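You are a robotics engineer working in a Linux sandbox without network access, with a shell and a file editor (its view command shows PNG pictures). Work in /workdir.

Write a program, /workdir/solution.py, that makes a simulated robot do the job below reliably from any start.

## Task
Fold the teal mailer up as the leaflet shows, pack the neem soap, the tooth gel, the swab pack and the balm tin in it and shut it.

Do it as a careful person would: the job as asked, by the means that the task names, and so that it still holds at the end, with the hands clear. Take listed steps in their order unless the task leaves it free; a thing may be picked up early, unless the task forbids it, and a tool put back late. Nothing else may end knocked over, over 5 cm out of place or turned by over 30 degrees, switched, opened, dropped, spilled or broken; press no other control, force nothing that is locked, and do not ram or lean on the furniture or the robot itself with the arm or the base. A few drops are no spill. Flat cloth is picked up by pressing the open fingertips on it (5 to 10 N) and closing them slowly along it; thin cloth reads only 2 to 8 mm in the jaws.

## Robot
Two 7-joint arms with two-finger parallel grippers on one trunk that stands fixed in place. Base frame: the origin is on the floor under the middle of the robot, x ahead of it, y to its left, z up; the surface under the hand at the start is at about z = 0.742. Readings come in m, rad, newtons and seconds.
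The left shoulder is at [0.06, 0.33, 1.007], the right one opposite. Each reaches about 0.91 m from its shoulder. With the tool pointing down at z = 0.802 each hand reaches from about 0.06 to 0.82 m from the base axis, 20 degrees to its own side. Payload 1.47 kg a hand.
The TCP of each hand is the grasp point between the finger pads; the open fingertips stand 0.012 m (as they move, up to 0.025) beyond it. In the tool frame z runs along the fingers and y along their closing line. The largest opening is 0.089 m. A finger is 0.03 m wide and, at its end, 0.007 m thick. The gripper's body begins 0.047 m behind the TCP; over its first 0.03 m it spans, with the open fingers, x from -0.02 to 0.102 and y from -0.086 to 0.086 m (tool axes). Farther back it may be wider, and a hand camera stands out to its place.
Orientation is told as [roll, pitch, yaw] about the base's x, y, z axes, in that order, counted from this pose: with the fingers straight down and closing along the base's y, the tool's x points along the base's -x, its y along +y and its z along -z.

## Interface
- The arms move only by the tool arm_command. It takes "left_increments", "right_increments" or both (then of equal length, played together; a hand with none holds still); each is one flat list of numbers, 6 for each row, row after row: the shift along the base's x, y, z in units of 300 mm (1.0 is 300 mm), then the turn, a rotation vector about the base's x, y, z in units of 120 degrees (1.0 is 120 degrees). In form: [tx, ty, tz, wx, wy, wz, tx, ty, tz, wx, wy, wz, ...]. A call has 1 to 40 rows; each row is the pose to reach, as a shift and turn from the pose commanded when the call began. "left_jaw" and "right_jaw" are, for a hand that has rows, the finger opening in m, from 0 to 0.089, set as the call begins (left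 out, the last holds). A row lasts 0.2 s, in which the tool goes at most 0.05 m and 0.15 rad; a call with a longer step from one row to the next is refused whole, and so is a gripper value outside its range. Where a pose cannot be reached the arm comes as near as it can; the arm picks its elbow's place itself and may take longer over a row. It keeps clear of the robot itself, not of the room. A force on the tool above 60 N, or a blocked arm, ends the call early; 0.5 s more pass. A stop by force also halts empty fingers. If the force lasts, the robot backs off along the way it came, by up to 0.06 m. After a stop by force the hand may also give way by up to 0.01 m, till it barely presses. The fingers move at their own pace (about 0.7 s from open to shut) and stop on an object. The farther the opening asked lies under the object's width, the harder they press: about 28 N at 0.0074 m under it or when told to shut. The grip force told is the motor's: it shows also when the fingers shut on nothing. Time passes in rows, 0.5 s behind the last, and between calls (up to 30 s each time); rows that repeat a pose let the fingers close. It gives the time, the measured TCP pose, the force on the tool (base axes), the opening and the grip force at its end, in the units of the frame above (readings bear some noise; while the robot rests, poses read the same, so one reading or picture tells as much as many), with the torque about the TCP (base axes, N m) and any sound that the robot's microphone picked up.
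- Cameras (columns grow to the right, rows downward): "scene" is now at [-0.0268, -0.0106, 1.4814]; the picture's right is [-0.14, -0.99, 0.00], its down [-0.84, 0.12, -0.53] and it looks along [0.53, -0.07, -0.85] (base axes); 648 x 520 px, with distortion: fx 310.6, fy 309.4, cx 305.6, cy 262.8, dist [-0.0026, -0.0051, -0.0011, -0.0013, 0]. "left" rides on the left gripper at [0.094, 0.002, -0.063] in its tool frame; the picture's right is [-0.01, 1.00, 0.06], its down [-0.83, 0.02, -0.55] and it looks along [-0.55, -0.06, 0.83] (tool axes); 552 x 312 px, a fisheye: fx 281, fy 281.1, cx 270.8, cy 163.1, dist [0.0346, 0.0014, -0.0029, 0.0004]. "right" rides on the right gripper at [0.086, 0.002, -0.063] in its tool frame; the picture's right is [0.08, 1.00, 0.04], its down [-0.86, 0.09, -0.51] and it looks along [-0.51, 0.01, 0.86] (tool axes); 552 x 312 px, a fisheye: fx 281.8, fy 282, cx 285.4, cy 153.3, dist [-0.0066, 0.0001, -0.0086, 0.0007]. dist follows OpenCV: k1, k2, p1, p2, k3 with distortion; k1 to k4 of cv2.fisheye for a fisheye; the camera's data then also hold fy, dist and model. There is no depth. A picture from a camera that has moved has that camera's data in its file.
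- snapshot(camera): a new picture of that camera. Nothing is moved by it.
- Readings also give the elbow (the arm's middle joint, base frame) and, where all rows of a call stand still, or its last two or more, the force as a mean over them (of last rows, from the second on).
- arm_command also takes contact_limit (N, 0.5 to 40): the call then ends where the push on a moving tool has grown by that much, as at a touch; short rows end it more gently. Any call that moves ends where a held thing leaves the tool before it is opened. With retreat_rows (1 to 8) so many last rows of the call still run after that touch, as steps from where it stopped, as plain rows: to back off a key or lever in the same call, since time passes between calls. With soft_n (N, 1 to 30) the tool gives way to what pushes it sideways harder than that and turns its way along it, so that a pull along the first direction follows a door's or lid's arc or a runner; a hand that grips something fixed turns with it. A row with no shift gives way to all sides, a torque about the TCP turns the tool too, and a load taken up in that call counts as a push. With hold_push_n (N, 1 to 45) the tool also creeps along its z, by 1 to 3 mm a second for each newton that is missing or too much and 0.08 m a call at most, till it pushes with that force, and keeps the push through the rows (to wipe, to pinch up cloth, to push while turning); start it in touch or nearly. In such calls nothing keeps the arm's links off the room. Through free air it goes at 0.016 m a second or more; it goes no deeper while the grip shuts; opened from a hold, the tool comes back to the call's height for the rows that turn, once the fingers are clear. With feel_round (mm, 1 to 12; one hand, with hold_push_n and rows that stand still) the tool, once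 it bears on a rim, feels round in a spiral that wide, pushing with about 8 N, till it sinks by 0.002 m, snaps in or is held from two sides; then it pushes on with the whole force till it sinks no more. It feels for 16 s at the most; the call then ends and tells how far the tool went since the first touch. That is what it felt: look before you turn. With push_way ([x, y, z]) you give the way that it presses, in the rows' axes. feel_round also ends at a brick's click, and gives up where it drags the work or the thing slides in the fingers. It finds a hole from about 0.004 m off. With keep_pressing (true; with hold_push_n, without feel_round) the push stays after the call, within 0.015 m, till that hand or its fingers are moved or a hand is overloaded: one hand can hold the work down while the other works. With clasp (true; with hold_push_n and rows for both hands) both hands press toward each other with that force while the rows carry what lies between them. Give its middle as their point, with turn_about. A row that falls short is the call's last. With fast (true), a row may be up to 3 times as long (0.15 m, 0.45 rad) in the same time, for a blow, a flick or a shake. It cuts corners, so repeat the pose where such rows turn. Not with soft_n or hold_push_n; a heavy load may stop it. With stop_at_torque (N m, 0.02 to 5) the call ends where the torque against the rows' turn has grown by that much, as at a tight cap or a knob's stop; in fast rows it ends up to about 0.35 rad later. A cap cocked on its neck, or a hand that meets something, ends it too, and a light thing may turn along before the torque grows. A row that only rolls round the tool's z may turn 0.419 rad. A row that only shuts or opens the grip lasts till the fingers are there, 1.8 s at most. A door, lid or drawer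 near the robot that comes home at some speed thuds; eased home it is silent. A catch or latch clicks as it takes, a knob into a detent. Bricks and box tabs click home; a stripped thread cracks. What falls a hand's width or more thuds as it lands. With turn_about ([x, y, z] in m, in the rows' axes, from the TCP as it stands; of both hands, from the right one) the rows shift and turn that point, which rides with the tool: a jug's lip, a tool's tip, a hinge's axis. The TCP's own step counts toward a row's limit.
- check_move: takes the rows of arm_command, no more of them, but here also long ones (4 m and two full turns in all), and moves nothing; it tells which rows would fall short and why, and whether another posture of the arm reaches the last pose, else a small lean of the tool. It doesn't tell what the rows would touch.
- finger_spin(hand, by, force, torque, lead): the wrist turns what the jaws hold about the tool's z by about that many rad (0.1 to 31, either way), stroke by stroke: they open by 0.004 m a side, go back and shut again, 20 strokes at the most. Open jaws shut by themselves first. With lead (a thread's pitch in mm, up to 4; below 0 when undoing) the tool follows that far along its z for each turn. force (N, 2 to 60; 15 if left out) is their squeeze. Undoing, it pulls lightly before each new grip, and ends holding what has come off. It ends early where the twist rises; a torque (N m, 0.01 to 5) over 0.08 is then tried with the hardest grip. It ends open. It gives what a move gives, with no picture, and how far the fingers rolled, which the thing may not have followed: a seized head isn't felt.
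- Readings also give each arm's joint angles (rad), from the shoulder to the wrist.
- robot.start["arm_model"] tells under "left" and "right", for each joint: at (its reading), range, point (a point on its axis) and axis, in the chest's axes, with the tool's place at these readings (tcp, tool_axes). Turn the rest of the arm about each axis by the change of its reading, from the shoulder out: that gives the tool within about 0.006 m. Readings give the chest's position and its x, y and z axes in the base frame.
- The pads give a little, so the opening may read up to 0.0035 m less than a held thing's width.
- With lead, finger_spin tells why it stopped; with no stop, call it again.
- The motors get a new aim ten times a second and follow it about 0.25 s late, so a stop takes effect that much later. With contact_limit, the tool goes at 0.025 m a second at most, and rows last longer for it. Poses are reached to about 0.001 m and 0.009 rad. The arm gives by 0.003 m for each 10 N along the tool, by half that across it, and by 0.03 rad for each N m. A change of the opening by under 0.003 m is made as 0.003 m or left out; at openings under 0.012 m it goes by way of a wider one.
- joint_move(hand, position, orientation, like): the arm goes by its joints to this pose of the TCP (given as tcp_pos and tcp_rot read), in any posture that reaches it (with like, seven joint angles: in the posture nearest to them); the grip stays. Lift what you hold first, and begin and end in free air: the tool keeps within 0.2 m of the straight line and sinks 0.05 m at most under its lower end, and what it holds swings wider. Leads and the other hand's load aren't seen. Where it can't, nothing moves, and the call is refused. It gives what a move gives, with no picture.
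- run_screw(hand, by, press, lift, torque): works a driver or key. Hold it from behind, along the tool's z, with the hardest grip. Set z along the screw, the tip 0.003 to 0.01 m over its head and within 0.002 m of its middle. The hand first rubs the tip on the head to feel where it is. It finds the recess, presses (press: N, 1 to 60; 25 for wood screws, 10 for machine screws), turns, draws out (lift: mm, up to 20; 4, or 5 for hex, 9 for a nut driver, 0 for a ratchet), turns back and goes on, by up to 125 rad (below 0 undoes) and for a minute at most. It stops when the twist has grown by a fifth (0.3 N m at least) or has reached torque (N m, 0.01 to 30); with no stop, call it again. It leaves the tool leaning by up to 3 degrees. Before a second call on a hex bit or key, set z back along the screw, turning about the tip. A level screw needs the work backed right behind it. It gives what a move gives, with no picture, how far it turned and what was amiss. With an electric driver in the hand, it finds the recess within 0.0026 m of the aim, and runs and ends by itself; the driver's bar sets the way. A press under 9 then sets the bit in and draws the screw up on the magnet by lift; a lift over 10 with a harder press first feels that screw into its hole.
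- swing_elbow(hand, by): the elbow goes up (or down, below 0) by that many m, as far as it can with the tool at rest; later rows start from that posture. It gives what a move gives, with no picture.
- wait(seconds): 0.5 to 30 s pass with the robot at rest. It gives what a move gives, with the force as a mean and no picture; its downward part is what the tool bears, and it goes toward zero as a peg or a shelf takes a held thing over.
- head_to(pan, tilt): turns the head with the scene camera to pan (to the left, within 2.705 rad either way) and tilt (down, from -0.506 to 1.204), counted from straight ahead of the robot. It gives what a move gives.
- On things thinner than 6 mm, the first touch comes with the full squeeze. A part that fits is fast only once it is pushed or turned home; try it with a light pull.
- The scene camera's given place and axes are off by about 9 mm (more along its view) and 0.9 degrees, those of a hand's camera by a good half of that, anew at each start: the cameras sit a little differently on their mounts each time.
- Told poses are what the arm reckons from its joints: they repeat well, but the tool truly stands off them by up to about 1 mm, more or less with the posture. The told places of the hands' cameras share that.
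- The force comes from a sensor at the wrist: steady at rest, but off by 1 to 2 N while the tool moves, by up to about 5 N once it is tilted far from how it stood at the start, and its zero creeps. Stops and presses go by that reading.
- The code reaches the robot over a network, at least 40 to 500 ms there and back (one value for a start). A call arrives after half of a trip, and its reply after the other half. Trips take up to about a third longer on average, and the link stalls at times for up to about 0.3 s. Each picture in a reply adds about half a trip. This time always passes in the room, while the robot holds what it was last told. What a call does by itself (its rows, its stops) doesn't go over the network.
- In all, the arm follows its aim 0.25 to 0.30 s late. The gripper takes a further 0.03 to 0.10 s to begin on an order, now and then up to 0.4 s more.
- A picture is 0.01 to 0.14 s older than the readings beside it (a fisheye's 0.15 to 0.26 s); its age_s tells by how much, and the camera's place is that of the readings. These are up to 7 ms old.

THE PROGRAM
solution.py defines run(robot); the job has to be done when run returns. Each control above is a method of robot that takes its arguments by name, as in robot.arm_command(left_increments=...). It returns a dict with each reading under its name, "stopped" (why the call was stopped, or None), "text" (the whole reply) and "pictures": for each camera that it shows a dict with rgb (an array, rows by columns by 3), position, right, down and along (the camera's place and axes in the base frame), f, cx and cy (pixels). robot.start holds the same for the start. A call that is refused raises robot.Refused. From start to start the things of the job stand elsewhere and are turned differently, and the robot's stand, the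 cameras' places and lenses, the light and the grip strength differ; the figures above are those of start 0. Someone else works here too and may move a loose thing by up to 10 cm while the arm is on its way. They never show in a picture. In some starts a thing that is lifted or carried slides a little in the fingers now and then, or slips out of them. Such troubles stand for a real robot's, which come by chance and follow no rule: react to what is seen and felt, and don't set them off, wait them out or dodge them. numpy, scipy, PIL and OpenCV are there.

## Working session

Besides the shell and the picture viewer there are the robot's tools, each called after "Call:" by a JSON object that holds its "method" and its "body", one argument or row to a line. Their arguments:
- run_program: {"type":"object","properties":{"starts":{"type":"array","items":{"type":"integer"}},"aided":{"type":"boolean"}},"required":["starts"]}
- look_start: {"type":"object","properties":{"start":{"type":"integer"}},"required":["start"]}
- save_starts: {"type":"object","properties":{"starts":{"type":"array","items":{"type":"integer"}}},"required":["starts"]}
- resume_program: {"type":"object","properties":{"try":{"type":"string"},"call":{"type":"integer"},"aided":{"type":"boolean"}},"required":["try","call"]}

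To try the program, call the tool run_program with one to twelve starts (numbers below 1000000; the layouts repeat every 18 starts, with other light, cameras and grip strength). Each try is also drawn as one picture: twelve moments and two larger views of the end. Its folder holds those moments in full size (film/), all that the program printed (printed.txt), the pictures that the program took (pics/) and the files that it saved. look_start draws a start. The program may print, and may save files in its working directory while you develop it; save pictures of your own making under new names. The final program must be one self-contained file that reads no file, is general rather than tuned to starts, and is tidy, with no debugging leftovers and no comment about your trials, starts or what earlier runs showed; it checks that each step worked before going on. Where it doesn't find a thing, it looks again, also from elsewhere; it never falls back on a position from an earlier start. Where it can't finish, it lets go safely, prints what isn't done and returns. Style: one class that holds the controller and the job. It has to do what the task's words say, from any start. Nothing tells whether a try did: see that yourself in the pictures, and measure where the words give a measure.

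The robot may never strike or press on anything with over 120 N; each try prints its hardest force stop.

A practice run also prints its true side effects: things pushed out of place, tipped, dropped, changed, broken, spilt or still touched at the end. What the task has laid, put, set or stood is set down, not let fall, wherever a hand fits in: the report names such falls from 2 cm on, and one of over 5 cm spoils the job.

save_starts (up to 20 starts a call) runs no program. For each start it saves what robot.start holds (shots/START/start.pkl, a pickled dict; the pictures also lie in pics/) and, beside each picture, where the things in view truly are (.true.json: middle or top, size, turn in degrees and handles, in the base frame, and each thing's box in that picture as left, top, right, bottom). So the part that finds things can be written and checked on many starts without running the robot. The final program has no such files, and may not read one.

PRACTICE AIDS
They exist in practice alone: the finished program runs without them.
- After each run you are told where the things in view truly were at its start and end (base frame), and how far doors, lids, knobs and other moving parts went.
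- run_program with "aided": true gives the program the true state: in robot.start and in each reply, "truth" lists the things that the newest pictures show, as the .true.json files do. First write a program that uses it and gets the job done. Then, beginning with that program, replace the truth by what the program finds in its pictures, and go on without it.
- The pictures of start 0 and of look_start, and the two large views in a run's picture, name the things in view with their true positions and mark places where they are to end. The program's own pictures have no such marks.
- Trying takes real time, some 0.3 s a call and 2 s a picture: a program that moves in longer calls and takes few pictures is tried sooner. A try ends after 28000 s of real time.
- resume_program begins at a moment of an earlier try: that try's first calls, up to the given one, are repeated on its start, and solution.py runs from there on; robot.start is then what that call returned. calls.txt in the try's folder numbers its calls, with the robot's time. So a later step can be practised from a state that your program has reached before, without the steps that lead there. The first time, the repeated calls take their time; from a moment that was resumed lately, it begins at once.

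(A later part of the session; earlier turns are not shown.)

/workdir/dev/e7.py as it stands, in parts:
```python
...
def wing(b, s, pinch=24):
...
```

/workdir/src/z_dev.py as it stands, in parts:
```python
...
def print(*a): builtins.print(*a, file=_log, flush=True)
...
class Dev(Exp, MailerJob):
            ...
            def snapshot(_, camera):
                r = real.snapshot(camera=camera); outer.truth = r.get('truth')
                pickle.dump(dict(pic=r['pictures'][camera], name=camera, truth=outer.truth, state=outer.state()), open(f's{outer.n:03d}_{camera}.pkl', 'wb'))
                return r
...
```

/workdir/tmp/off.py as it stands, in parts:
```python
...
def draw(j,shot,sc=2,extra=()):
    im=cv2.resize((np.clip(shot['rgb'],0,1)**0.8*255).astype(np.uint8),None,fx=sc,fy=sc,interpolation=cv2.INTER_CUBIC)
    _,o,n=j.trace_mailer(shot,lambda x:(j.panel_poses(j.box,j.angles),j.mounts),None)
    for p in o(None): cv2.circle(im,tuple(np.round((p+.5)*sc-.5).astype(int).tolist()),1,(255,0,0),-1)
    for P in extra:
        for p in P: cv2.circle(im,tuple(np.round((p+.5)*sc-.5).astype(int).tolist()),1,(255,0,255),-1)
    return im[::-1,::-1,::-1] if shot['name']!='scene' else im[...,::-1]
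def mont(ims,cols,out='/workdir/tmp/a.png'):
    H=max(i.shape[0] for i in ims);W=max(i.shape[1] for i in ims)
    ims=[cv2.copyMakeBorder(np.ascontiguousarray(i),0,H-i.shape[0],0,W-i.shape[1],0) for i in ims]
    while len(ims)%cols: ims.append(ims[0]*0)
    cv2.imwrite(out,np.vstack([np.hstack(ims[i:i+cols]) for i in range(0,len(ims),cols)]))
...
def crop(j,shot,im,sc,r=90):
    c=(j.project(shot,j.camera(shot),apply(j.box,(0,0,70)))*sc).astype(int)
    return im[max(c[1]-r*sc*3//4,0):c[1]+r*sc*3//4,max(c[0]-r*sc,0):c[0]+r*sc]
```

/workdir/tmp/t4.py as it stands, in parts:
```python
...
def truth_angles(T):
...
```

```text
truly, at the start (base frame, m): teal mailer middle [0.47, 0.182, 0.736], turned -113.0 degrees; neem soap middle [0.35, 0.383, 0.744], turned 89.0 degrees; teal mailer inside top [0.474, 0.181, 0.738], turned -113.0 degrees; tooth gel middle [0.529, 0.421, 0.745], turned -54.0 degrees; swab pack middle [0.599, -0.207, 0.744], turned -73.0 degrees; balm tin middle [0.551, -0.117, 0.744], turned -9.0 degrees; teal mailer right back ear middle [0.494, 0.045, 0.736], turned to 0.0 degrees (shut 90.0, open 0.0); teal mailer right lid wing middle [0.571, 0.026, 0.736], turned to 0.0 degrees (shut 90.0, open 0.0); teal mailer left inner wall middle [0.54, 0.346, 0.736], turned to 0.0 degrees (shut 90.0, open 0.0); teal mailer right inner wall middle [0.401, 0.018, 0.736], turned to 0.0 degrees (shut 90.0, open 0.0); teal mailer left wall top middle [0.529, 0.321, 0.736], turned to 0.0 degrees (shut 90.0, open 0.0); teal mailer right wall top middle [0.411, 0.043, 0.736], turned to 0.0 degrees (shut 90.0, open 0.0); teal mailer right outer wall middle [0.422, 0.069, 0.736], turned to 0.0 degrees (shut 90.0, open 0.0); teal mailer left outer wall middle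 [0.518, 0.296, 0.736], turned to 0.0 degrees (shut 90.0, open 0.0); teal mailer left front ear middle [0.446, 0.32, 0.736], turned to -0.0 degrees (shut 90.0, open 0.0); teal mailer lid middle [0.61, 0.123, 0.736], turned to -0.0 degrees (shut 90.0, open 0.0)
truly, at the end (base frame, m): teal mailer middle [0.355, -0.007, 0.736], turned -90.0 degrees; tooth gel middle [0.334, 0.019, 0.748], turned -93.0 degrees; balm tin middle [0.343, -0.066, 0.747], turned 107.0 degrees; teal mailer right lid wing middle [0.355, -0.094, 0.807], turned to 91.8 degrees (shut 90.0, open 0.0); teal mailer right wall top middle [0.354, -0.103, 0.785], turned to 92.4 degrees (shut 90.0, open 0.0); teal mailer left lid wing middle [0.356, 0.079, 0.807], turned to 91.9 degrees (shut 90.0, open 0.0); teal mailer right outer wall middle [0.354, -0.106, 0.761], turned to 89.4 degrees (shut 90.0, open 0.0); teal mailer left wall top middle [0.355, 0.088, 0.785], turned to 90.2 degrees (shut 90.0, open 0.0); teal mailer right inner wall middle [0.354, -0.099, 0.761], turned to 86.8 degrees (shut 90.0, open 0.0); teal mailer left outer wall middle [0.355, 0.091, 0.761], turned to 89.4 degrees (shut 90.0, open 0.0); teal mailer left inner wall middle [0.355, 0.084, 0.761], turned to 88.9 degrees (shut 90.0, open 0.0); teal mailer tuck flap middle [0.314, -0.007, 0.839], turned to 80.6 degrees (shut 90.0, open 0.0); teal mailer lid middle [0.368, -0.008, 0.819], turned to 47.7 degrees (shut 90.0, open 0.0)
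truly, parts that move: teal mailer right back ear turns from 90 (shut) to 0 (open) degrees: 0 at the start, -63 to 156 on the way, 89.4 at the end; teal mailer right lid wing turns from 90 (shut) to 0 (open) degrees: 0 at the start, -15.5 to 154.1 on the way, 91.8 at the end; teal mailer left inner wall turns from 90 (shut) to 0 (open) degrees: 0 at the start, 0 to 107.8 on the way, 88.9 at the end; teal mailer right inner wall turns from 90 (shut) to 0 (open) degrees: 0 at the start, 0 to 109 on the way, 86.8 at the end; teal mailer left wall top turns from 90 (shut) to 0 (open) degrees: 0 at the start, -0.2 to 98.5 on the way, 90.2 at the end; teal mailer right wall top turns from 90 (shut) to 0 (open) degrees: 0 at the start, 0 to 98.6 on the way, 92.4 at the end; teal mailer right outer wall turns from 90 (shut) to 0 (open) degrees: 0 at the start, 0 to 90.5 on the way, 89.4 at the end; teal mailer left outer wall turns from 90 (shut) to 0 (open) degrees: 0 at the start, 0 to 90.6 on the way, 89.4 at the end

start 10: the program ran to its end; ended at 1555 s after 712 calls; force stops 0; side effects: parcel hangs over the edge; picture: runs/066_start10/film.png
truly, at the start (base frame, m): teal mailer middle [0.495, -0.023, 0.742], turned -108.0 degrees; neem soap middle [0.632, 0.183, 0.75], turned 157.0 degrees; teal mailer inside top [0.499, -0.025, 0.744], turned -108.0 degrees; tooth gel middle [0.448, -0.344, 0.752], turned 131.0 degrees; swab pack middle [0.538, -0.39, 0.75], turned -88.0 degrees; balm tin middle [0.464, 0.22, 0.75], turned 68.0 degrees; teal mailer left inner wall middle [0.552, 0.146, 0.742], turned to 0.0 degrees (shut 90.0, open 0.0); teal mailer left front ear middle [0.461, 0.112, 0.742], turned to -0.0 degrees (shut 90.0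, open 0.0); teal mailer left wall top middle [0.543, 0.12, 0.742], turned to 0.0 degrees (shut 90.0, open 0.0); teal mailer left outer wall middle [0.534, 0.093, 0.742], turned to -0.0 degrees (shut 90.0, open 0.0); teal mailer left back ear middle [0.604, 0.064, 0.742], turned to 0.0 degrees (shut 90.0, open 0.0); teal mailer front wall middle [0.423, 0.001, 0.742], turned to -0.0 degrees (shut 90.0, open 0.0); teal mailer right inner wall middle [0.439, -0.192, 0.742], turned to 0.0 degrees (shut 90.0, open 0.0); teal mailer left lid wing middle [0.674, 0.027, 0.742], turned to 0.0 degrees (shut 90.0, open 0.0); teal mailer right wall top middle [0.448, -0.166, 0.742], turned to 0.0 degrees (shut 90.0, open 0.0); teal mailer back wall middle [0.569, -0.048, 0.742], turned to -0.0 degrees (shut 90.0, open 0.0)
truly, at the end (base frame, m): teal mailer middle [0.354, -0.012, 0.742], turned -89.0 degrees; tooth gel middle [0.334, 0.022, 0.755], turned 87.0 degrees; balm tin middle [0.327, -0.07, 0.753], turned -44.0 degrees; teal mailer right lid wing middle [0.356, -0.099, 0.813], turned to 88.3 degrees (shut 90.0, open 0.0); teal mailer right wall top middle [0.355, -0.107, 0.791], turned to 92.5 degrees (shut 90.0, open 0.0); teal mailer right outer wall middle [0.355, -0.11, 0.767], turned to 89.4 degrees (shut 90.0, open 0.0); teal mailer left lid wing middle [0.354, 0.075, 0.813], turned to 90.5 degrees (shut 90.0, open 0.0); teal mailer right inner wall middle [0.355, -0.103, 0.767], turned to 86.6 degrees (shut 90.0, open 0.0); teal mailer left wall top middle [0.352, 0.084, 0.791], turned to 92.3 degrees (shut 90.0, open 0.0); teal mailer left outer wall middle [0.352, 0.087, 0.767], turned to 89.4 degrees (shut 90.0, open 0.0); teal mailer left inner wall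 middle [0.352, 0.08, 0.767], turned to 86.9 degrees (shut 90.0, open 0.0); teal mailer tuck flap middle [0.314, -0.012, 0.846], turned to 81.0 degrees (shut 90.0, open 0.0); teal mailer lid middle [0.368, -0.011, 0.826], turned to 46.8 degrees (shut 90.0, open 0.0)
truly, parts that move: teal mailer left inner wall turns from 90 (shut) to 0 (open) degrees: 0 at the start, 0 to 109.1 on the way, 86.9 at the end; teal mailer left front ear turns from 90 (shut) to 0 (open) degrees: -0 at the start, -8.6 to 154.3 on the way, 89.4 at the end; teal mailer left wall top turns from 90 (shut) to 0 (open) degrees: 0 at the start, -0.2 to 98.3 on the way, 92.3 at the end; teal mailer left outer wall turns from 90 (shut) to 0 (open) degrees: -0 at the start, -0 to 90.6 on the way, 89.4 at the end; teal mailer left back ear turns from 90 (shut) to 0 (open) degrees: 0 at the start, -32.9 to 155.3 on the way, 89.4 at the end; teal mailer front wall turns from 90 (shut) to 0 (open) degrees: -0 at the start, -0 to 138.6 on the way, 89.4 at the end; teal mailer right inner wall turns from 90 (shut) to 0 (open) degrees: 0 at the start, 0 to 109 on the way, 86.6 at the end; teal mailer left lid wing turns from 90 (shut) to 0 (open) degrees: 0 at the start, 0 to 152.8 on the way, 90.5 at the end

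start 11: the program ran to its end; ended at 1106 s after 605 calls; force stops 0; side effects: none; picture: runs/066_start11/film.png
truly, at the start (base frame, m): teal mailer middle [0.612, 0.01, 0.746], turned 114.0 degrees; neem soap middle [0.496, 0.353, 0.754], turned 29.0 degrees; teal mailer inside top [0.609, 0.009, 0.747], turned 114.0 degrees; tooth gel middle [0.605, 0.283, 0.754], turned 81.0 degrees; swab pack middle [0.683, -0.278, 0.753], turned 5.0 degrees; balm tin middle [0.51, -0.364, 0.753], turned -120.0 degrees; teal mailer left lid wing middle [0.515, -0.148, 0.746], turned to 0.0 degrees (shut 90.0, open 0.0); teal mailer left back ear middle [0.592, -0.128, 0.746], turned to 0.0 degrees (shut 90.0, open 0.0); teal mailer tuck flap middle [0.408, -0.082, 0.746], turned to -0.0 degrees (shut 90.0, open 0.0); teal mailer lid middle [0.473, -0.052, 0.746], turned to -0.0 degrees (shut 90.0, open 0.0); teal mailer left inner wall middle [0.686, -0.152, 0.746], turned to 0.0 degrees (shut 90.0, open 0.0); teal mailer left wall top middle [0.674, -0.127, 0.746], turned to 0.0 degrees (shut 90.0, open 0.0); teal mailer back wall middle [0.542, -0.022, 0.746], turned to -0.0 degrees (shut 90.0, open 0.0); teal mailer left outer wall middle [0.663, -0.102, 0.746], turned to -0.0 degrees (shut 90.0, open 0.0); teal mailer right lid wing middle [0.429, 0.042, 0.746], turned to 0.0 degrees (shut 90.0, open 0.0); teal mailer right back ear middle [0.495, 0.086, 0.746], turned to 0.0 degrees (shut 90.0, open 0.0)
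truly, at the end (base frame, m): teal mailer middle [0.59, 0.033, 0.746], turned -170.0 degrees; neem soap middle [0.496, 0.353, 0.754], turned 29.0 degrees; teal mailer inside top [0.591, 0.029, 0.748], turned -170.0 degrees; tooth gel middle [0.619, 0.327, 0.754], turned 80.0 degrees; swab pack middle [0.614, -0.386, 0.753], turned 4.0 degrees; balm tin middle [0.51, -0.364, 0.753], turned -120.0 degrees; teal mailer right lid wing middle [0.513, -0.136, 0.746], turned to 0.0 degrees (shut 90.0, open 0.0); teal mailer right front ear middle [0.462, 0.088, 0.746], turned to 0.0 degrees (shut 90.0, open 0.0); teal mailer tuck flap middle [0.628, -0.188, 0.746], turned to 0.0 degrees (shut 90.0, open 0.0)
truly, parts that move: teal mailer left lid wing turns from 90 (shut) to 0 (open) degrees: 0 at the start, 0 to 0 on the way, 0 at the end; teal mailer left back ear turns from 90 (shut) to 0 (open) degrees: 0 at the start, 0 to 0 on the way, 0 at the end; teal mailer tuck flap turns from 90 (shut) to 0 (open) degrees: -0 at the start, -0 to -0 on the way, 0 at the end; teal mailer lid turns from 90 (shut) to 0 (open) degrees: -0 at the start, -0 to -0 on the way, 0 at the end; teal mailer left inner wall turns from 90 (shut) to 0 (open) degrees: 0 at the start, 0 to 0 on the way, 0 at the end; teal mailer left wall top turns from 90 (shut) to 0 (open) degrees: 0 at the start, 0 to 0 on the way, 0 at the end; teal mailer back wall turns from 90 (shut) to 0 (open) degrees: -0 at the start, -0 to -0 on the way, -0 at the end; teal mailer left outer wall turns from 90 (shut) to 0 (open) degrees: -0 at the start, -0 to -0 on the way, -0 at the end

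start 12: the program ran to its end; ended at 147 s after 85 calls; force stops 0; side effects: none; picture: runs/066_start12/film.png
truly, at the start (base frame, m): teal mailer middle [0.55, 0.161, 0.733], turned 116.0 degrees; neem soap middle [0.695, -0.256, 0.742], turned 142.0 degrees; teal mailer inside top [0.546, 0.159, 0.734], turned 116.0 degrees; tooth gel middle [0.731, 0.343, 0.741], turned 76.0 degrees; swab pack middle [0.578, -0.114, 0.74], turned 166.0 degrees; balm tin middle [0.543, 0.393, 0.741], turned -124.0 degrees; teal mailer right outer wall middle [0.496, 0.272, 0.733], turned to 0.0 degrees (shut 90.0, open 0.0); teal mailer right wall top middle [0.484, 0.297, 0.733], turned to 0.0 degrees (shut 90.0, open 0.0); teal mailer right back ear middle [0.431, 0.234, 0.733], turned to 0.0 degrees (shut 90.0, open 0.0); teal mailer right inner wall middle [0.472, 0.321, 0.733], turned to 0.0 degrees (shut 90.0, open 0.0); teal mailer right front ear middle [0.567, 0.3, 0.733], turned to -0.0 degrees (shut 90.0, open 0.0); teal mailer right lid wing middle [0.366, 0.188, 0.733], turned to 0.0 degrees (shut 90.0, open 0.0); teal mailer back wall middle [0.48, 0.127, 0.733], turned to -0.0 degrees (shut 90.0, open 0.0); teal mailer front wall middle [0.619, 0.194, 0.733], turned to -0.0 degrees (shut 90.0, open 0.0); teal mailer lid middle [0.413, 0.095, 0.733], turned to -0.0 degrees (shut 90.0, open 0.0); teal mailer tuck flap middle [0.348, 0.063, 0.733], turned to -0.0 degrees (shut 90.0, open 0.0)
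truly, at the end (base frame, m): teal mailer middle [0.551, 0.161, 0.733], turned 116.0 degrees; neem soap middle [0.695, -0.256, 0.742], turned 142.0 degrees; teal mailer inside top [0.547, 0.159, 0.734], turned 116.0 degrees; tooth gel middle [0.731, 0.343, 0.741], turned 76.0 degrees; swab pack middle [0.578, -0.114, 0.74], turned 166.0 degrees; balm tin middle [0.543, 0.393, 0.741], turned -124.0 degrees; teal mailer right inner wall middle [0.473, 0.322, 0.733], turned to -0.0 degrees (shut 90.0, open 0.0); teal mailer right wall top middle [0.485, 0.297, 0.733], turned to -0.0 degrees (shut 90.0, open 0.0); teal mailer right back ear middle [0.432, 0.234, 0.733], turned to 0.0 degrees (shut 90.0, open 0.0); teal mailer right outer wall middle [0.497, 0.272, 0.733], turned to 0.0 degrees (shut 90.0, open 0.0); teal mailer right lid wing middle [0.367, 0.188, 0.733], turned to 0.0 degrees (shut 90.0, open 0.0); teal mailer right front ear middle [0.568, 0.3, 0.733], turned to 0.0 degrees (shut 90.0, open 0.0); teal mailer back wall middle [0.481, 0.128, 0.733], turned to -0.0 degrees (shut 90.0, open 0.0); teal mailer lid middle [0.414, 0.095, 0.733], turned to 0.0 degrees (shut 90.0, open 0.0); teal mailer tuck flap middle [0.349, 0.064, 0.733], turned to -0.0 degrees (shut 90.0, open 0.0); teal mailer front wall middle [0.62, 0.195, 0.733], turned to 0.0 degrees (shut 90.0, open 0.0)
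truly, parts that move: teal mailer right outer wall turns from 90 (shut) to 0 (open) degrees: 0 at the start, 0 to 0 on the way, 0 at the end; teal mailer right wall top turns from 90 (shut) to 0 (open) degrees: 0 at the start, 0 to 0 on the way, -0 at the end; teal mailer right back ear turns from 90 (shut) to 0 (open) degrees: 0 at the start, 0 to 0 on the way, 0 at the end; teal mailer right inner wall turns from 90 (shut) to 0 (open) degrees: 0 at the start, 0 to 0 on the way, -0 at the end; teal mailer right front ear turns from 90 (shut) to 0 (open) degrees: -0 at the start, -0 to -0 on the way, 0 at the end; teal mailer right lid wing turns from 90 (shut) to 0 (open) degrees: 0 at the start, 0 to 0 on the way, 0 at the end; teal mailer back wall turns from 90 (shut) to 0 (open) degrees: -0 at the start, -0 to -0 on the way, -0 at the end; teal mailer front wall turns from 90 (shut) to 0 (open) degrees: -0 at the start, -0 to -0 on the way, 0 at the end

start 13: the program ran to its end; ended at 972 s after 559 calls; force stops 0; side effects: none; picture: runs/066_start13/film.png
truly, at the start (base frame, m): teal mailer middle [0.48, -0.024, 0.735], turned -108.0 degrees; neem soap middle [0.618, -0.244, 0.743], turned 148.0 degrees; teal mailer inside top [0.484, -0.026, 0.736], turned -108.0 degrees; tooth gel middle [0.555, -0.364, 0.743], turned -101.0 degrees; swab pack middle [0.497, 0.342, 0.742], turned -28.0 degrees; balm tin middle [0.385, 0.348, 0.743], turned -64.0 degrees; teal mailer right inner wall middle [0.424, -0.194, 0.735], turned to 0.0 degrees (shut 90.0, open 0.0); teal mailer right wall top middle [0.433, -0.168, 0.735], turned to 0.0 degrees (shut 90.0, open 0.0); teal mailer right outer wall middle [0.442, -0.141, 0.735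], turned to 0.0 degrees (shut 90.0, open 0.0); teal mailer right back ear middle [0.515, -0.16, 0.735], turned to 0.0 degrees (shut 90.0, open 0.0); teal mailer right front ear middle [0.371, -0.112, 0.735], turned to -0.0 degrees (shut 90.0, open 0.0); teal mailer right lid wing middle [0.593, -0.172, 0.735], turned to 0.0 degrees (shut 90.0, open 0.0); teal mailer back wall middle [0.553, -0.049, 0.735], turned to -0.0 degrees (shut 90.0, open 0.0); teal mailer left front ear middle [0.445, 0.111, 0.735], turned to -0.0 degrees (shut 90.0, open 0.0); teal mailer front wall middle [0.407, 0.0, 0.735], turned to 0.0 degrees (shut 90.0, open 0.0); teal mailer lid middle [0.625, -0.072, 0.735], turned to -0.0 degrees (shut 90.0, open 0.0)
truly, at the end (base frame, m): teal mailer middle [0.475, 0.076, 0.735], turned -90.0 degrees; neem soap middle [0.504, 0.116, 0.746], turned -89.0 degrees; teal mailer inside top [0.479, 0.076, 0.736], turned -90.0 degrees; tooth gel middle [0.451, 0.111, 0.746], turned -89.0 degrees; swab pack middle [0.507, 0.028, 0.745], turned -91.0 degrees; balm tin middle [0.457, 0.019, 0.746], turned -167.0 degrees; teal mailer left lid wing middle [0.528, 0.18, 0.836], turned to 0.7 degrees (shut 90.0, open 0.0); teal mailer left wall top middle [0.476, 0.171, 0.784], turned to 90.1 degrees (shut 90.0, open 0.0); teal mailer left outer wall middle [0.476, 0.175, 0.76], turned to 89.4 degrees (shut 90.0, open 0.0); teal mailer left inner wall middle [0.476, 0.168, 0.76], turned to 89.0 degrees (shut 90.0, open 0.0); teal mailer tuck flap middle [0.506, 0.076, 0.889], turned to 80.8 degrees (shut 90.0, open 0.0); teal mailer lid middle [0.527, 0.076, 0.835], turned to 0.3 degrees (shut 90.0, open 0.0); teal mailer front wall middle [0.423, 0.077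, 0.759], turned to 90.2 degrees (shut 90.0, open 0.0); teal mailer back wall middle [0.528, 0.076, 0.76], turned to 90.0 degrees (shut 90.0, open 0.0)
truly, parts that move: teal mailer right inner wall turns from 90 (shut) to 0 (open) degrees: 0 at the start, 0 to 107.7 on the way, 86.8 at the end; teal mailer right wall top turns from 90 (shut) to 0 (open) degrees: 0 at the start, 0 to 98.5 on the way, 92.4 at the end; teal mailer right outer wall turns from 90 (shut) to 0 (open) degrees: 0 at the start, 0 to 90.5 on the way, 89.4 at the end; teal mailer right back ear turns from 90 (shut) to 0 (open) degrees: 0 at the start, -25.7 to 156.2 on the way, 89.4 at the end; teal mailer right front ear turns from 90 (shut) to 0 (open) degrees: -0 at the start, -21 to 153 on the way, 89.4 at the end; teal mailer right lid wing turns from 90 (shut) to 0 (open) degrees: 0 at the start, -17.9 to 153.1 on the way, 91 at the end; teal mailer back wall turns from 90 (shut) to 0 (open) degrees: -0 at the start, -0 to 148.3 on the way, 90 at the end; teal mailer left front ear turns from 90 (shut) to 0 (open) degrees: -0 at the start, -21 to 151.4 on the way, 89.4 at the end

start 14: the program ran to its end; ended at 1181 s after 647 calls; force stops 0; side effects: none; picture: runs/066_start14/film.png
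truly, at the start (base frame, m): teal mailer middle [0.453, -0.065, 0.732], turned -63.0 degrees; neem soap middle [0.355, -0.4, 0.741], turned -89.0 degrees; teal mailer inside top [0.457, -0.063, 0.734], turned -63.0 degrees; tooth gel middle [0.536, 0.314, 0.741], turned -144.0 degrees; swab pack middle [0.545, -0.289, 0.74], turned 166.0 degrees; balm tin middle [0.349, 0.164, 0.739], turned 13.0 degrees; teal mailer left back ear middle [0.468, 0.074, 0.732], turned to 0.0 degrees (shut 90.0, open 0.0); teal mailer right front ear middle [0.439, -0.204, 0.732], turned to -0.0 degrees (shut 90.0, open 0.0); teal mailer left inner wall middle [0.373, 0.094, 0.732], turned to 0.0 degrees (shut 90.0, open 0.0); teal mailer left wall top middle [0.385, 0.07, 0.732], turned to 0.0 degrees (shut 90.0, open 0.0); teal mailer left outer wall middle [0.398, 0.045, 0.732], turned to -0.0 degrees (shut 90.0, open 0.0); teal mailer left lid wing middle [0.543, 0.098, 0.732], turned to 0.0 degrees (shut 90.0, open 0.0); teal mailer right outer wall middle [0.509, -0.175, 0.732], turned to -0.0 degrees (shut 90.0, open 0.0); teal mailer right wall top middle [0.521, -0.199, 0.732], turned to 0.0 degrees (shut 90.0, open 0.0); teal mailer front wall middle [0.385, -0.099, 0.732], turned to -0.0 degrees (shut 90.0, open 0.0); teal mailer right inner wall middle [0.533, -0.224, 0.732], turned to 0.0 degrees (shut 90.0, open 0.0)
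truly, at the end (base frame, m): teal mailer inside top [0.427, -0.003, 0.734], turned -89.0 degrees; teal mailer right wall top middle [0.424, -0.098, 0.781], turned to 92.3 degrees (shut 90.0, open 0.0); teal mailer left wall top middle [0.421, 0.093, 0.781], turned to 92.2 degrees (shut 90.0, open 0.0); teal mailer right outer wall middle [0.424, -0.101, 0.757], turned to 89.4 degrees (shut 90.0, open 0.0); teal mailer left outer wall middle [0.421, 0.096, 0.757], turned to 89.4 degrees (shut 90.0, open 0.0); teal mailer right inner wall middle [0.424, -0.094, 0.757], turned to 86.8 degrees (shut 90.0, open 0.0); teal mailer right lid wing middle [0.424, -0.09, 0.761], turned to 88.7 degrees (shut 90.0, open 0.0); teal mailer left inner wall middle [0.422, 0.089, 0.757], turned to 87.0 degrees (shut 90.0, open 0.0); teal mailer left lid wing middle [0.422, 0.084, 0.761], turned to 89.8 degrees (shut 90.0, open 0.0)
truly, parts that move: teal mailer left back ear turns from 90 (shut) to 0 (open) degrees: 0 at the start, -62.7 to 156 on the way, 89.4 at the end; teal mailer right front ear turns from 90 (shut) to 0 (open) degrees: -0 at the start, -27.9 to 153.3 on the way, 89.4 at the end; teal mailer left inner wall turns from 90 (shut) to 0 (open) degrees: 0 at the start, 0 to 108.4 on the way, 87 at the end; teal mailer left wall top turns from 90 (shut) to 0 (open) degrees: 0 at the start, -0.2 to 98.4 on the way, 92.2 at the end; teal mailer left outer wall turns from 90 (shut) to 0 (open) degrees: -0 at the start, -0 to 90.6 on the way, 89.4 at the end; teal mailer left lid wing turns from 90 (shut) to 0 (open) degrees: 0 at the start, 0 to 156.5 on the way, 89.8 at the end; teal mailer right outer wall turns from 90 (shut) to 0 (open) degrees: -0 at the start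, -0 to 90.6 on the way, 89.4 at the end; teal mailer right wall top turns from 90 (shut) to 0 (open) degrees: 0 at the start, 0 to 98.7 on the way, 92.3 at the end

start 15: the program ran to its end; ended at 1373 s after 690 calls; force stops 0; side effects: none; picture: runs/066_start15/film.png
truly, at the start (base frame, m): teal mailer middle [0.469, -0.039, 0.742], turned 88.0 degrees; neem soap middle [0.455, 0.294, 0.75], turned -30.0 degrees; teal mailer inside top [0.465, -0.039, 0.743], turned 88.0 degrees; tooth gel middle [0.391, -0.293, 0.75], turned -124.0 degrees; swab pack middle [0.336, -0.252, 0.749], turned 68.0 degrees; balm tin middle [0.501, 0.23, 0.749], turned 120.0 degrees; teal mailer left wall top middle [0.464, -0.19, 0.742], turned to 0.0 degrees (shut 90.0, open 0.0); teal mailer left inner wall middle [0.463, -0.217, 0.742], turned to 0.0 degrees (shut 90.0, open 0.0); teal mailer left back ear middle [0.39, -0.154, 0.742], turned to 0.0 degrees (shut 90.0, open 0.0); teal mailer left outer wall middle [0.465, -0.162, 0.742], turned to -0.0 degrees (shut 90.0, open 0.0); teal mailer left lid wing middle [0.312, -0.139, 0.742], turned to 0.0 degrees (shut 90.0, open 0.0); teal mailer left front ear middle [0.541, -0.159, 0.742], turned to -0.0 degrees (shut 90.0, open 0.0); teal mailer back wall middle [0.392, -0.036, 0.742], turned to -0.0 degrees (shut 90.0, open 0.0); teal mailer right back ear middle [0.397, 0.081, 0.742], turned to 0.0 degrees (shut 90.0, open 0.0); teal mailer lid middle [0.317, -0.034, 0.742], turned to -0.0 degrees (shut 90.0, open 0.0); teal mailer right lid wing middle [0.319, 0.07, 0.742], turned to 0.0 degrees (shut 90.0, open 0.0)
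truly, at the end (base frame, m): teal mailer inside top [0.456, -0.001, 0.743], turned -90.0 degrees; teal mailer right wall top middle [0.453, -0.097, 0.791], turned to 92.4 degrees (shut 90.0, open 0.0); teal mailer left wall top middle [0.452, 0.094, 0.791], turned to 92.7 degrees (shut 90.0, open 0.0); teal mailer right outer wall middle [0.453, -0.1, 0.767], turned to 89.4 degrees (shut 90.0, open 0.0); teal mailer left outer wall middle [0.452, 0.097, 0.767], turned to 89.4 degrees (shut 90.0, open 0.0); teal mailer right inner wall middle [0.453, -0.093, 0.767], turned to 86.8 degrees (shut 90.0, open 0.0); teal mailer right lid wing middle [0.453, -0.088, 0.772], turned to 90.0 degrees (shut 90.0, open 0.0); teal mailer left inner wall middle [0.452, 0.09, 0.766], turned to 86.4 degrees (shut 90.0, open 0.0); teal mailer left lid wing middle [0.452, 0.085, 0.772], turned to 92.9 degrees (shut 90.0, open 0.0)
truly, parts that move: teal mailer left wall top turns from 90 (shut) to 0 (open) degrees: 0 at the start, -0.2 to 98.3 on the way, 92.7 at the end; teal mailer left inner wall turns from 90 (shut) to 0 (open) degrees: 0 at the start, 0 to 108.1 on the way, 86.4 at the end; teal mailer left back ear turns from 90 (shut) to 0 (open) degrees: 0 at the start, -62 to 155.4 on the way, 89.4 at the end; teal mailer left outer wall turns from 90 (shut) to 0 (open) degrees: -0 at the start, -0.1 to 90.5 on the way, 89.4 at the end; teal mailer left lid wing turns from 90 (shut) to 0 (open) degrees: 0 at the start, 0 to 156.1 on the way, 92.9 at the end; teal mailer left front ear turns from 90 (shut) to 0 (open) degrees: -0 at the start, -20.8 to 156 on the way, 89.4 at the end; teal mailer back wall turns from 90 (shut) to 0 (open) degrees: -0 at the start, -0 to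 157.3 on the way, 91.1 at the end; teal mailer right back ear turns from 90 (shut) to 0 (open) degrees: 0 at the start, -62 to 157.6 on the way, 89.4 at the end

start 16: the program ran to its end; ended at 1271 s after 704 calls; force stops 0; side effects: none; picture: runs/066_start16/film.png
truly, at the start (base frame, m): teal mailer middle [0.57, 0.069, 0.735], turned -100.0 degrees; neem soap middle [0.456, 0.369, 0.743], turned 65.0 degrees; teal mailer inside top [0.574, 0.068, 0.737], turned -100.0 degrees; tooth gel middle [0.424, 0.23, 0.744], turned -103.0 degrees; swab pack middle [0.59, -0.329, 0.743], turned -176.0 degrees; balm tin middle [0.573, -0.268, 0.743], turned -89.0 degrees; teal mailer left front ear middle [0.515, 0.197, 0.735], turned to -0.0 degrees (shut 90.0, open 0.0); teal mailer front wall middle [0.494, 0.081, 0.735], turned to -0.0 degrees (shut 90.0, open 0.0); teal mailer right front ear middle [0.476, -0.035, 0.735], turned to -0.0 degrees (shut 90.0, open 0.0); teal mailer right inner wall middle [0.541, -0.107, 0.735], turned to 0.0 degrees (shut 90.0, open 0.0); teal mailer left outer wall middle [0.591, 0.19, 0.735], turned to -0.0 degrees (shut 90.0, open 0.0); teal mailer right wall top middle [0.545, -0.08, 0.735], turned to 0.0 degrees (shut 90.0, open 0.0); teal mailer left wall top middle [0.595, 0.217, 0.735], turned to 0.0 degrees (shut 90.0, open 0.0); teal mailer right outer wall middle [0.55, -0.053, 0.735], turned to -0.0 degrees (shut 90.0, open 0.0); teal mailer left inner wall middle [0.6, 0.244, 0.735], turned to 0.0 degrees (shut 90.0, open 0.0); teal mailer left back ear middle [0.664, 0.172, 0.735], turned to 0.0 degrees (shut 90.0, open 0.0)
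truly, at the end (base frame, m): teal mailer middle [0.286, -0.027, 0.067], turned -96.0 degrees; neem soap middle [0.362, 0.012, 0.006], turned -101.0 degrees; teal mailer inside top [0.284, -0.027, 0.063], turned -96.0 degrees; tooth gel middle [0.373, -0.022, 0.026], turned -98.0 degrees; balm tin middle [0.353, -0.093, 0.006], turned 164.0 degrees
truly, parts that move: teal mailer left front ear turns from 90 (shut) to 0 (open) degrees: -0 at the start, -23.6 to 153.1 on the way, 89.4 at the end; teal mailer front wall turns from 90 (shut) to 0 (open) degrees: -0 at the start, -0 to 144.6 on the way, 90.4 at the end; teal mailer right front ear turns from 90 (shut) to 0 (open) degrees: -0 at the start, -23.6 to 155.3 on the way, 89.4 at the end; teal mailer right inner wall turns from 90 (shut) to 0 (open) degrees: 0 at the start, 0 to 109.3 on the way, 87 at the end; teal mailer left outer wall turns from 90 (shut) to 0 (open) degrees: -0 at the start, -0 to 90.6 on the way, 89.4 at the end; teal mailer right wall top turns from 90 (shut) to 0 (open) degrees: 0 at the start, 0 to 98.3 on the way, 92.1 at the end; teal mailer left wall top turns from 90 (shut) to 0 (open) degrees: 0 at the start, -0.2 to 98.1 on the way, 92.3 at the end; teal mailer right outer wall turns from 90 (shut) to 0 (open) degrees: -0 at the start, -0 to 90.6 on the way, 89.4 at the end

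start 17: the program ran to its end; ended at 1453 s after 759 calls; force stops 0; side effects: parcel hangs over the edge; picture: runs/066_start17/film.png
truly, at the start (base frame, m): teal mailer middle [0.644, -0.086, 0.74], turned 128.0 degrees; neem soap middle [0.653, 0.184, 0.747], turned -1.0 degrees; teal mailer inside top [0.64, -0.088, 0.741], turned 128.0 degrees; tooth gel middle [0.514, 0.241, 0.748], turned 102.0 degrees; swab pack middle [0.555, -0.335, 0.747], turned 150.0 degrees; balm tin middle [0.396, -0.44, 0.747], turned 50.0 degrees; teal mailer right inner wall middle [0.534, 0.054, 0.74], turned to 0.0 degrees (shut 90.0, open 0.0); teal mailer right wall top middle [0.55, 0.033, 0.74], turned to 0.0 degrees (shut 90.0, open 0.0); teal mailer tuck flap middle [0.467, -0.224, 0.74], turned to -0.0 degrees (shut 90.0, open 0.0); teal mailer right outer wall middle [0.568, 0.011, 0.74], turned to -0.0 degrees (shut 90.0, open 0.0); teal mailer right back ear middle [0.511, -0.04, 0.74], turned to 0.0 degrees (shut 90.0, open 0.0); teal mailer lid middle [0.524, -0.18, 0.74], turned to -0.0 degrees (shut 90.0, open 0.0); teal mailer right front ear middle [0.631, 0.053, 0.74], turned to -0.0 degrees (shut 90.0, open 0.0); teal mailer left lid wing middle [0.587, -0.263, 0.74], turned to 0.0 degrees (shut 90.0, open 0.0); teal mailer right lid wing middle [0.458, -0.098, 0.74], turned to 0.0 degrees (shut 90.0, open 0.0); teal mailer back wall middle [0.583, -0.133, 0.74], turned to -0.0 degrees (shut 90.0, open 0.0)
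truly, at the end (base frame, m): teal mailer middle [0.338, -0.012, 0.74], turned -87.0 degrees; tooth gel middle [0.323, 0.013, 0.751], turned 90.0 degrees; balm tin middle [0.33, -0.07, 0.75], turned 160.0 degrees; teal mailer right lid wing middle [0.345, -0.099, 0.811], turned to 89.6 degrees (shut 90.0, open 0.0); teal mailer right wall top middle [0.344, -0.107, 0.789], turned to 92.5 degrees (shut 90.0, open 0.0); teal mailer right outer wall middle [0.344, -0.11, 0.764], turned to 89.4 degrees (shut 90.0, open 0.0); teal mailer left lid wing middle [0.335, 0.075, 0.811], turned to 89.7 degrees (shut 90.0, open 0.0); teal mailer right inner wall middle [0.344, -0.103, 0.764], turned to 86.6 degrees (shut 90.0, open 0.0); teal mailer left wall top middle [0.333, 0.083, 0.789], turned to 88.2 degrees (shut 90.0, open 0.0); teal mailer left outer wall middle [0.332, 0.087, 0.764], turned to 89.4 degrees (shut 90.0, open 0.0); teal mailer left inner wall middle [0.333, 0.08, 0.765], turned to 90.9 degrees (shut 90.0, open 0.0); teal mailer tuck flap middle [0.299, -0.014, 0.844], turned to 80.5 degrees (shut 90.0, open 0.0); teal mailer lid middle [0.353, -0.011, 0.823], turned to 46.5 degrees (shut 90.0, open 0.0)
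truly, parts that move: teal mailer right inner wall turns from 90 (shut) to 0 (open) degrees: 0 at the start, 0 to 109.5 on the way, 86.6 at the end; teal mailer right wall top turns from 90 (shut) to 0 (open) degrees: 0 at the start, 0 to 98.7 on the way, 92.5 at the end; teal mailer tuck flap turns from 90 (shut) to 0 (open) degrees: -0 at the start, -0.6 to 137.8 on the way, 80.5 at the end; teal mailer right outer wall turns from 90 (shut) to 0 (open) degrees: -0 at the start, -0 to 90.5 on the way, 89.4 at the end; teal mailer right back ear turns from 90 (shut) to 0 (open) degrees: 0 at the start, -42.6 to 156.2 on the way, 89.4 at the end; teal mailer lid turns from 90 (shut) to 0 (open) degrees: -0 at the start, -3.2 to 79.2 on the way, 46.5 at the end; teal mailer right front ear turns from 90 (shut) to 0 (open) degrees: -0 at the start, -15.5 to 153.2 on the way, 89.4 at the end; teal mailer left lid wing turns from 90 (shut) to 0 (open) degrees: 0 at the start, 0 to 153 on the way, 89.7 at the end
```

```bash
cd /workdir; ./ls_ 12
```

```text
== runs/066_start0 ## end call 602 t=1231
      1 The mailer is folded, packed and shut.
== runs/066_start1 ## end call 664 t=1242
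      2 LETGO the lid does not stay shut [shut_lid:1354]
      3 LETGO the lid does not go down all the way [shut_lid:1351, press_lid:1333]
      1 Stopped: the lid does not go down all the way.  Not done: shutting the lid, taking the hands away.
== runs/066_start10 ## end call 712 t=1555
      5 LETGO the lid does not stay shut [shut_lid:1354]
      1 Stopped: the lid does not stay shut.  Not done: shutting the lid, taking the hands away.
== runs/066_start11 ## end call 605 t=1106
      1 LETGO the blank could not be brought to the tables edge [fold_front:910, slide_to_brink:881]
      1 while letting go: the right hand fell short of its aim
      1 LETGO the blank could not be brought to the tables edge [fold_front:910, slide_to_brink:881]
      1 while letting go: the right hand fell short of its aim
      1 LETGO the blank could not be brought to the tables edge [fold_front:910, slide_to_brink:881]
      1 while letting go: the right hand fell short of its aim
      1 LETGO the blank could not be brought to the tables edge [fold_front:910, slide_to_brink:881]
      1 while letting go: the right hand fell short of its aim
      1 LETGO the blank could not be brought to the tables edge [fold_front:910, slide_to_brink:881]
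      1 while letting go: the right hand fell short of its aim
      1 Stopped: the blank could not be brought to the tables edge.  Not done: folding the front wall, lifting the lid, folding the back wall, folding the rig
== runs/066_start12 ## end call 85 t=147
      5 LETGO a move was refused: it found no way there; nothing moved [fold_front:910, slide_to_brink:859, make_room:807, park:792, pick:719, look_at:699]
      1 Stopped: a move was refused: it found no way there; nothing moved.  Not done: folding the front wall, lifting the lid, folding the back wall, folding 
== runs/066_start13 ## end call 559 t=972
      1 LETGO the right hand met something on its way [fold_front:910, slide_to_brink:859, make_room:807, park:792, pick:723]
      1 LETGO stopped in row 7 (right hand): the held thing left the tool; the commanded pose is now the measured one [pack:1214, stow:1160]
      5 LETGO the mailer has moved [fold_wing:1259, take_front:942, confirm_place:653]
      1 Stopped: the mailer has moved.  Not done: folding the left wing, shutting the lid, taking the hands away.
== runs/066_start14 ## end call 647 t=1181
      1 LETGO the right hand met something on its way [pack:1216, push_swabs_aside:1184, spread:1173]
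      1 LETGO stopped in row 4 (left hand): the held thing left the tool; the commanded pose is now the measured one [pack:1214, stow:1156]
      1 The mailer is folded, packed and shut.
== runs/066_start15 ## end call 690 t=1373
      1 LETGO the front wall does not stand [fold_front:924]
      1 LETGO the right wing does not stay folded [fold_wing:1274]
      1 The mailer is folded, packed and shut.
== runs/066_start16 ## end call 704 t=1271
      3 LETGO the lid does not stay shut [shut_lid:1354]
      1 673 tuck_lid:1324 arm_c R[229.2,0.7,126.3]F[-1,1,-1]w72g0 M[16,-108,-667]y-8t138 toot[-14,86,-708]y-2t180 balm[59,74,-728]y80t180  heard: thud, thud
      1 LETGO the mailer does not look as it should [shut_lid:1349, inspect:660, locate:1506, locate:645]
      1 LETGO the mailer does not look as it should [shut_lid:1338, inspect:660, locate:1506, locate:645]
      1 Stopped: the mailer does not look as it should.  Not done: shutting the lid, taking the hands away.
== runs/066_start17 ## end call 759 t=1453
      1 LETGO the mailer has moved [fold_wing:1259, take_front:942, confirm_place:653]
      5 LETGO the lid does not stay shut [shut_lid:1354]
      1 Stopped: the lid does not stay shut.  Not done: shutting the lid, taking the hands away.
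== runs/066_start3 ## end call 622 t=1284
      1 LETGO the lid does not stay shut [shut_lid:1354]
      1 The mailer is folded, packed and shut.
== runs/066_start4 ## end call 741 t=1705
      1 LETGO the jaws did not take the neem soap [fold_front:910, slide_to_brink:859, make_room:807, park:792, pick:724, squeeze:749]
      5 LETGO the lid does not stay shut [shut_lid:1354]
      1 Stopped: the lid does not stay shut.  Not done: shutting the lid, taking the hands away.
```

```bash
cd /workdir
for r in 4 10; do echo == $r; n=$(grep -m1 "tuck_lid" runs/066_start$r/log.txt | cut -d' ' -f1); ./lx 066_start$r/ $((n-8)) $((n+19)) 150 2>/dev/null | sed -E 's/ (toot|balm|neem|swab)\[[^ ]*//g; s, [0-9]+(/[0-9]+){2\,},,' | grep -v inspect; done; sed -i 's,runs/$1\*/log,runs/$1/log,' lx; for r in 4 10; do echo == $r; n=$(grep -m1 "tuck_lid" runs/066_start$r/log.txt | cut -d' ' -f1); ./lx 066_start$r $((n-8)) $((n+19)) 150 | sed -E 's/ (toot|balm|neem|swab)\[[^ ]*//g; s, [0-9]+(/[0-9]+){2\,},,' | grep -v inspect; done
```

```text
== 4
== 10
== 4
575 lower_lid R[0,-0,137]w40 LID=47
576 lower_lid R[199,-25,181]w40 
  locate 582 [475.3  -1] -0.1 err [ 0.3 -0] -1.1 [90, 48] 
583 tuck_lid joint L[-233,5,130]F[1,-2,0]w88 
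584 tuck_lid L[1,90,33]w56 
585 tuck_lid L[1,68,26]w56 
586 tuck_lid joint R[200,-37,181]w88 
  locate 587 [474.7  -1] 0.5 78 err [-0.3 -0] -0.5 [90] 
588 tuck_lid R[-0,-36,121]w50 
589 tuck_lid R[0,-25,102]w50 
590 tuck_lid R[-0,-18,58]F[1,-2,2]w50 LID=72 TUCK=114
591 tuck_lid R[-0,-20,58]F[1,-1,2]w51g1 TUCK=111
592 tuck_lid R[-0,-24,57]F[1,0,4]w58 M[0,-7,1]y-1t0 LID=70
593 tuck_lid R[-0,-32,57]F[1,0,2]w73g3 M[-1,-23,1]y-1t0 LID=66 TUCK=107
594 tuck_lid R[-1,-29,62]F[2,1,13]w76g13 LID=63 TUCK=113
595 tuck_lid R[1,-34,117]w71 M[1,-25,1]y-1t0 LID=47 TUCK=81 stopped in row 3 (right hand): the held thing left the tool;
596 tuck_lid L[1,69,26]w56 R[230,0,126]w71 
597 tuck_lid L[-231,0,121]F[1,-2,0]w56 
  locate 603 [450.1  -2] -0.3 err [0.1 0] -0.3 [90, 48] 
LETGO the lid does not stay shut ['shut_lid:1354']
== 10
546 lower_lid R[-0,-0,137]w40 LID=47
547 lower_lid R[200,-25,181]w40 
  locate 553 [475.7  -1] 0.6 err [-0.3 -0] -0.4 [90, 48] 
554 tuck_lid joint L[-233,5,130]w88 
555 tuck_lid L[2,91,33]w56 
556 tuck_lid L[1,69,27]w56 
557 tuck_lid joint R[199,-36,181]w88 
  locate 558 [474.7  -0] 0.6 77 err [-0.3  0] -0.4 [90] 
559 tuck_lid R[0,-36,122]w50 
560 tuck_lid R[0,-24,103]w50 
561 tuck_lid R[0,-18,58]F[0,1,5]w50g1 LID=69 TUCK=113
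562 tuck_lid R[0,-19,59]F[1,1,3]w51g2 TUCK=111
563 tuck_lid R[-0,-23,57]F[1,2,4]w58 M[0,-6,1]y0t0 FW=88
564 tuck_lid R[-0,-32,58]F[1,1,4]w73g2 M[1,-22,1]y0t0 LID=64 TUCK=107
565 tuck_lid R[-1,-30,61]F[2,1,11]w77g10 M[-1,-21,1]y-1t0 LID=68
566 tuck_lid R[0,-34,119]w72 M[1,-23,1]y0t0 LID=47 TUCK=81 stopped in row 3 (right hand): the held thing left the tool;
567 tuck_lid L[1,70,26]w56 R[229,0,126]w72 
568 tuck_lid L[-231,0,122]w56 
  locate 574 [451.3  -2] 0.7 err [-0.7 -0] -0.3 [90, 48] 
LETGO the lid does not stay shut ['shut_lid:1354']
```

```bash
cd /workdir && sed -i 's/s\/g0\/\/g/s\/g0\/\/g; s\/ (toot|balm|neem|swab)\\[[^ ]*\/'"'"'${G:+\\&}'"'"'\/g; s, [0-9]+(\/[0-9]+){2\\,},,/' lx && cat lx | tail -1; n=$(grep "^## fold_wing 1" runs/066_start13/log.txt | cut -d' ' -f5); ./lx 066_start13 $((n+1)) $((n+8)); n=$(grep "^## fold_wing 1" runs/066_start17/log.txt | cut -d' ' -f5); ./lx 066_start17 $((n+1)) $((n+7)); for r in 0 1 3 4 10 14 15 16; do n=$(grep "^## fold_wing 1" runs/066_start$r/log.txt | cut -d' ' -f5); echo $r $(./lx 066_start$r $((n+4)) $((n+5))); done
```

```text
awk -v a=$2 -v b=$3 '/^[0-9]+ /{n=$1} n>=a&&n<=b' runs/$1/log.txt | sed -E 's/ M\[-?[0-2],-?[0-2],[0123]\]y-?[01]t0//; s/:[0-9]+ / /; s/ arm_c//; s/\.[0-9]([],])/\1/g; s/F\[-?[01],-?[01],-?[01]\]//g; s/g0//g; s/ (toot|balm|neem|swab)\[[^ ]*/'${G:+\s/g0//g}'/g; s, [0-9]+(/[0-9]+){2\,},,' | cut -c1-${4:-170}
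507 take_front joint R[236,-0,129]w89 
508 take_front R[229,-0,119]w22 
  locate 509 [470.9   1] -0.5 88 err [ 1.9 -0] 0.5 [90] 
510 take_front R[29,-52,69]w22 M[-17,-3,1]y-0t0 
511 take_front R[28,-51,35]w22 
512 take_front R[29,-52,36]w3g25 M[-17,0,1]y-0t0 
  locate 513 [472.8  18] -1.1 68/68 err [1.8 0] -0.1 [90] 
LETGO the mailer has moved ['fold_wing:1259', 'take_front:942', 'confirm_place:653']
514 release R[47,-53,35]w17 
537 take_front joint R[236,0,130]w88 
538 take_front R[229,0,119]w22 
  locate 539 [470.3   0] -0.7 90/89 err [0.3 0] 0.3 [90] 
540 take_front R[29,-52,69]w22 M[-9,0,1]y-0t0 
541 take_front R[30,-52,35]w22 
542 take_front R[30,-52,36]w3g25 
  locate 543 [470.5  11] -0.7 69/69 err [0.5 1] 0.3 [90] 
LETGO the mailer has moved ['fold_wing:1259', 'take_front:942', 'confirm_place:653']
0 518 take_front R[29,-52,69]w22 519 take_front R[29,-52,35]w22
1 479 take_front R[30,-51,70]w22 480 take_front R[29,-52,35]w22
3 507 take_front R[29,-52,69]w22 508 take_front R[29,-52,35]w22
4 535 take_front R[30,-51,69]w22 M[-8,-1,1]y1t0 536 take_front R[29,-52,35]w22
10 506 take_front R[29,-51,69]F[-2,1,-1]w22 M[-6,2,1]y2t0 507 take_front R[29,-52,35]F[-2,1,-1]w22
14 564 take_front R[29,-52,69]w22 565 take_front R[29,-52,35]w22
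15 607 take_front R[29,-52,69]w22 608 take_front R[29,-51,35]w22
16 513 take_front R[29,-51,69]F[0,2,0]w22 M[-3,0,1]y0t0 514 take_front R[29,-52,35]F[0,2,0]w22
```

```bash
cd /workdir && cat > lx <<'E'
#!/bin/bash
# lx run from to [width]: log lines between two call numbers (G=1 keeps goods)
awk -v a=$2 -v b=$3 '/^[0-9]+ /{n=$1} n>=a&&n<=b' runs/$1/log.txt | sed -E 's/ M\[-?[0-2],-?[0-2],[0123]\]y-?[01]t0//; s/:[0-9]+ / /; s/ arm_c//; s/\.[0-9]([],])/\1/g; s/F\[-?[01],-?[01],-?[01]\]//g; s/g0//g; s, [0-9]+(/[0-9]+){2\,},,; s/stopped in row [0-9]+ \([a-z]+ hand\): the/STOP/' | if [ -z "$G" ]; then sed -E 's/ (toot|balm|neem|swab)\[[^ ]*//g'; else cat; fi | cut -c1-${4:-170}
E
ls runs/066_start13/pics | sed -n '1,3p'; ls runs/066_start13/pics | wc -l; ls runs/066_start13/pics | tail -30 | tr '\n' ' '; cd tmp; python3 - <<'E'
from t4 import *
ims=[]
for n in (509,513):
    j,s,T=snapshot(f'066_start13/s{n}*'); print({k:round(v) for k,v in truth_angles(T).items()})
    ims.append(crop(j,s,draw(j,s,4),4,75))
mont(ims,2)
E
```

```text
000_left.json
000_left.png
000_right.json
216
519_scene.json 519_scene.png 523_scene.json 523_scene.png 543_scene.json 543_scene.png 544_right.json 544_right.png 545_left.json 545_left.png 548_scene.json 548_scene.png 552_scene.json 552_scene.png 561_scene.json 561_scene.png 565_scene.json 565_scene.png 571_scene.json 571_scene.png 575_scene.json 575_scene.png 581_scene.json 581_scene.png 585_scene.json 585_scene.png 591_scene.json 591_scene.png 595_scene.json 595_scene.png {('wing', -1): 1, ('wing', 1): 91, ('top', 1): 92, ('top', -1): 90, ('outer', -1): 89, ('outer', 1): 89, ('inner', -1): 89, ('front ear', -1): 89, ('inner', 1): 87, ('front ear', 1): 89}
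{('front ear', 1): 89, ('top', 1): 92, ('inner', 1): 87, 'front': 90, ('outer', 1): 89, ('wing', 1): 91, 'back': 90, 'lid': 0, 'flap': 81, ('wing', -1): 1}
```

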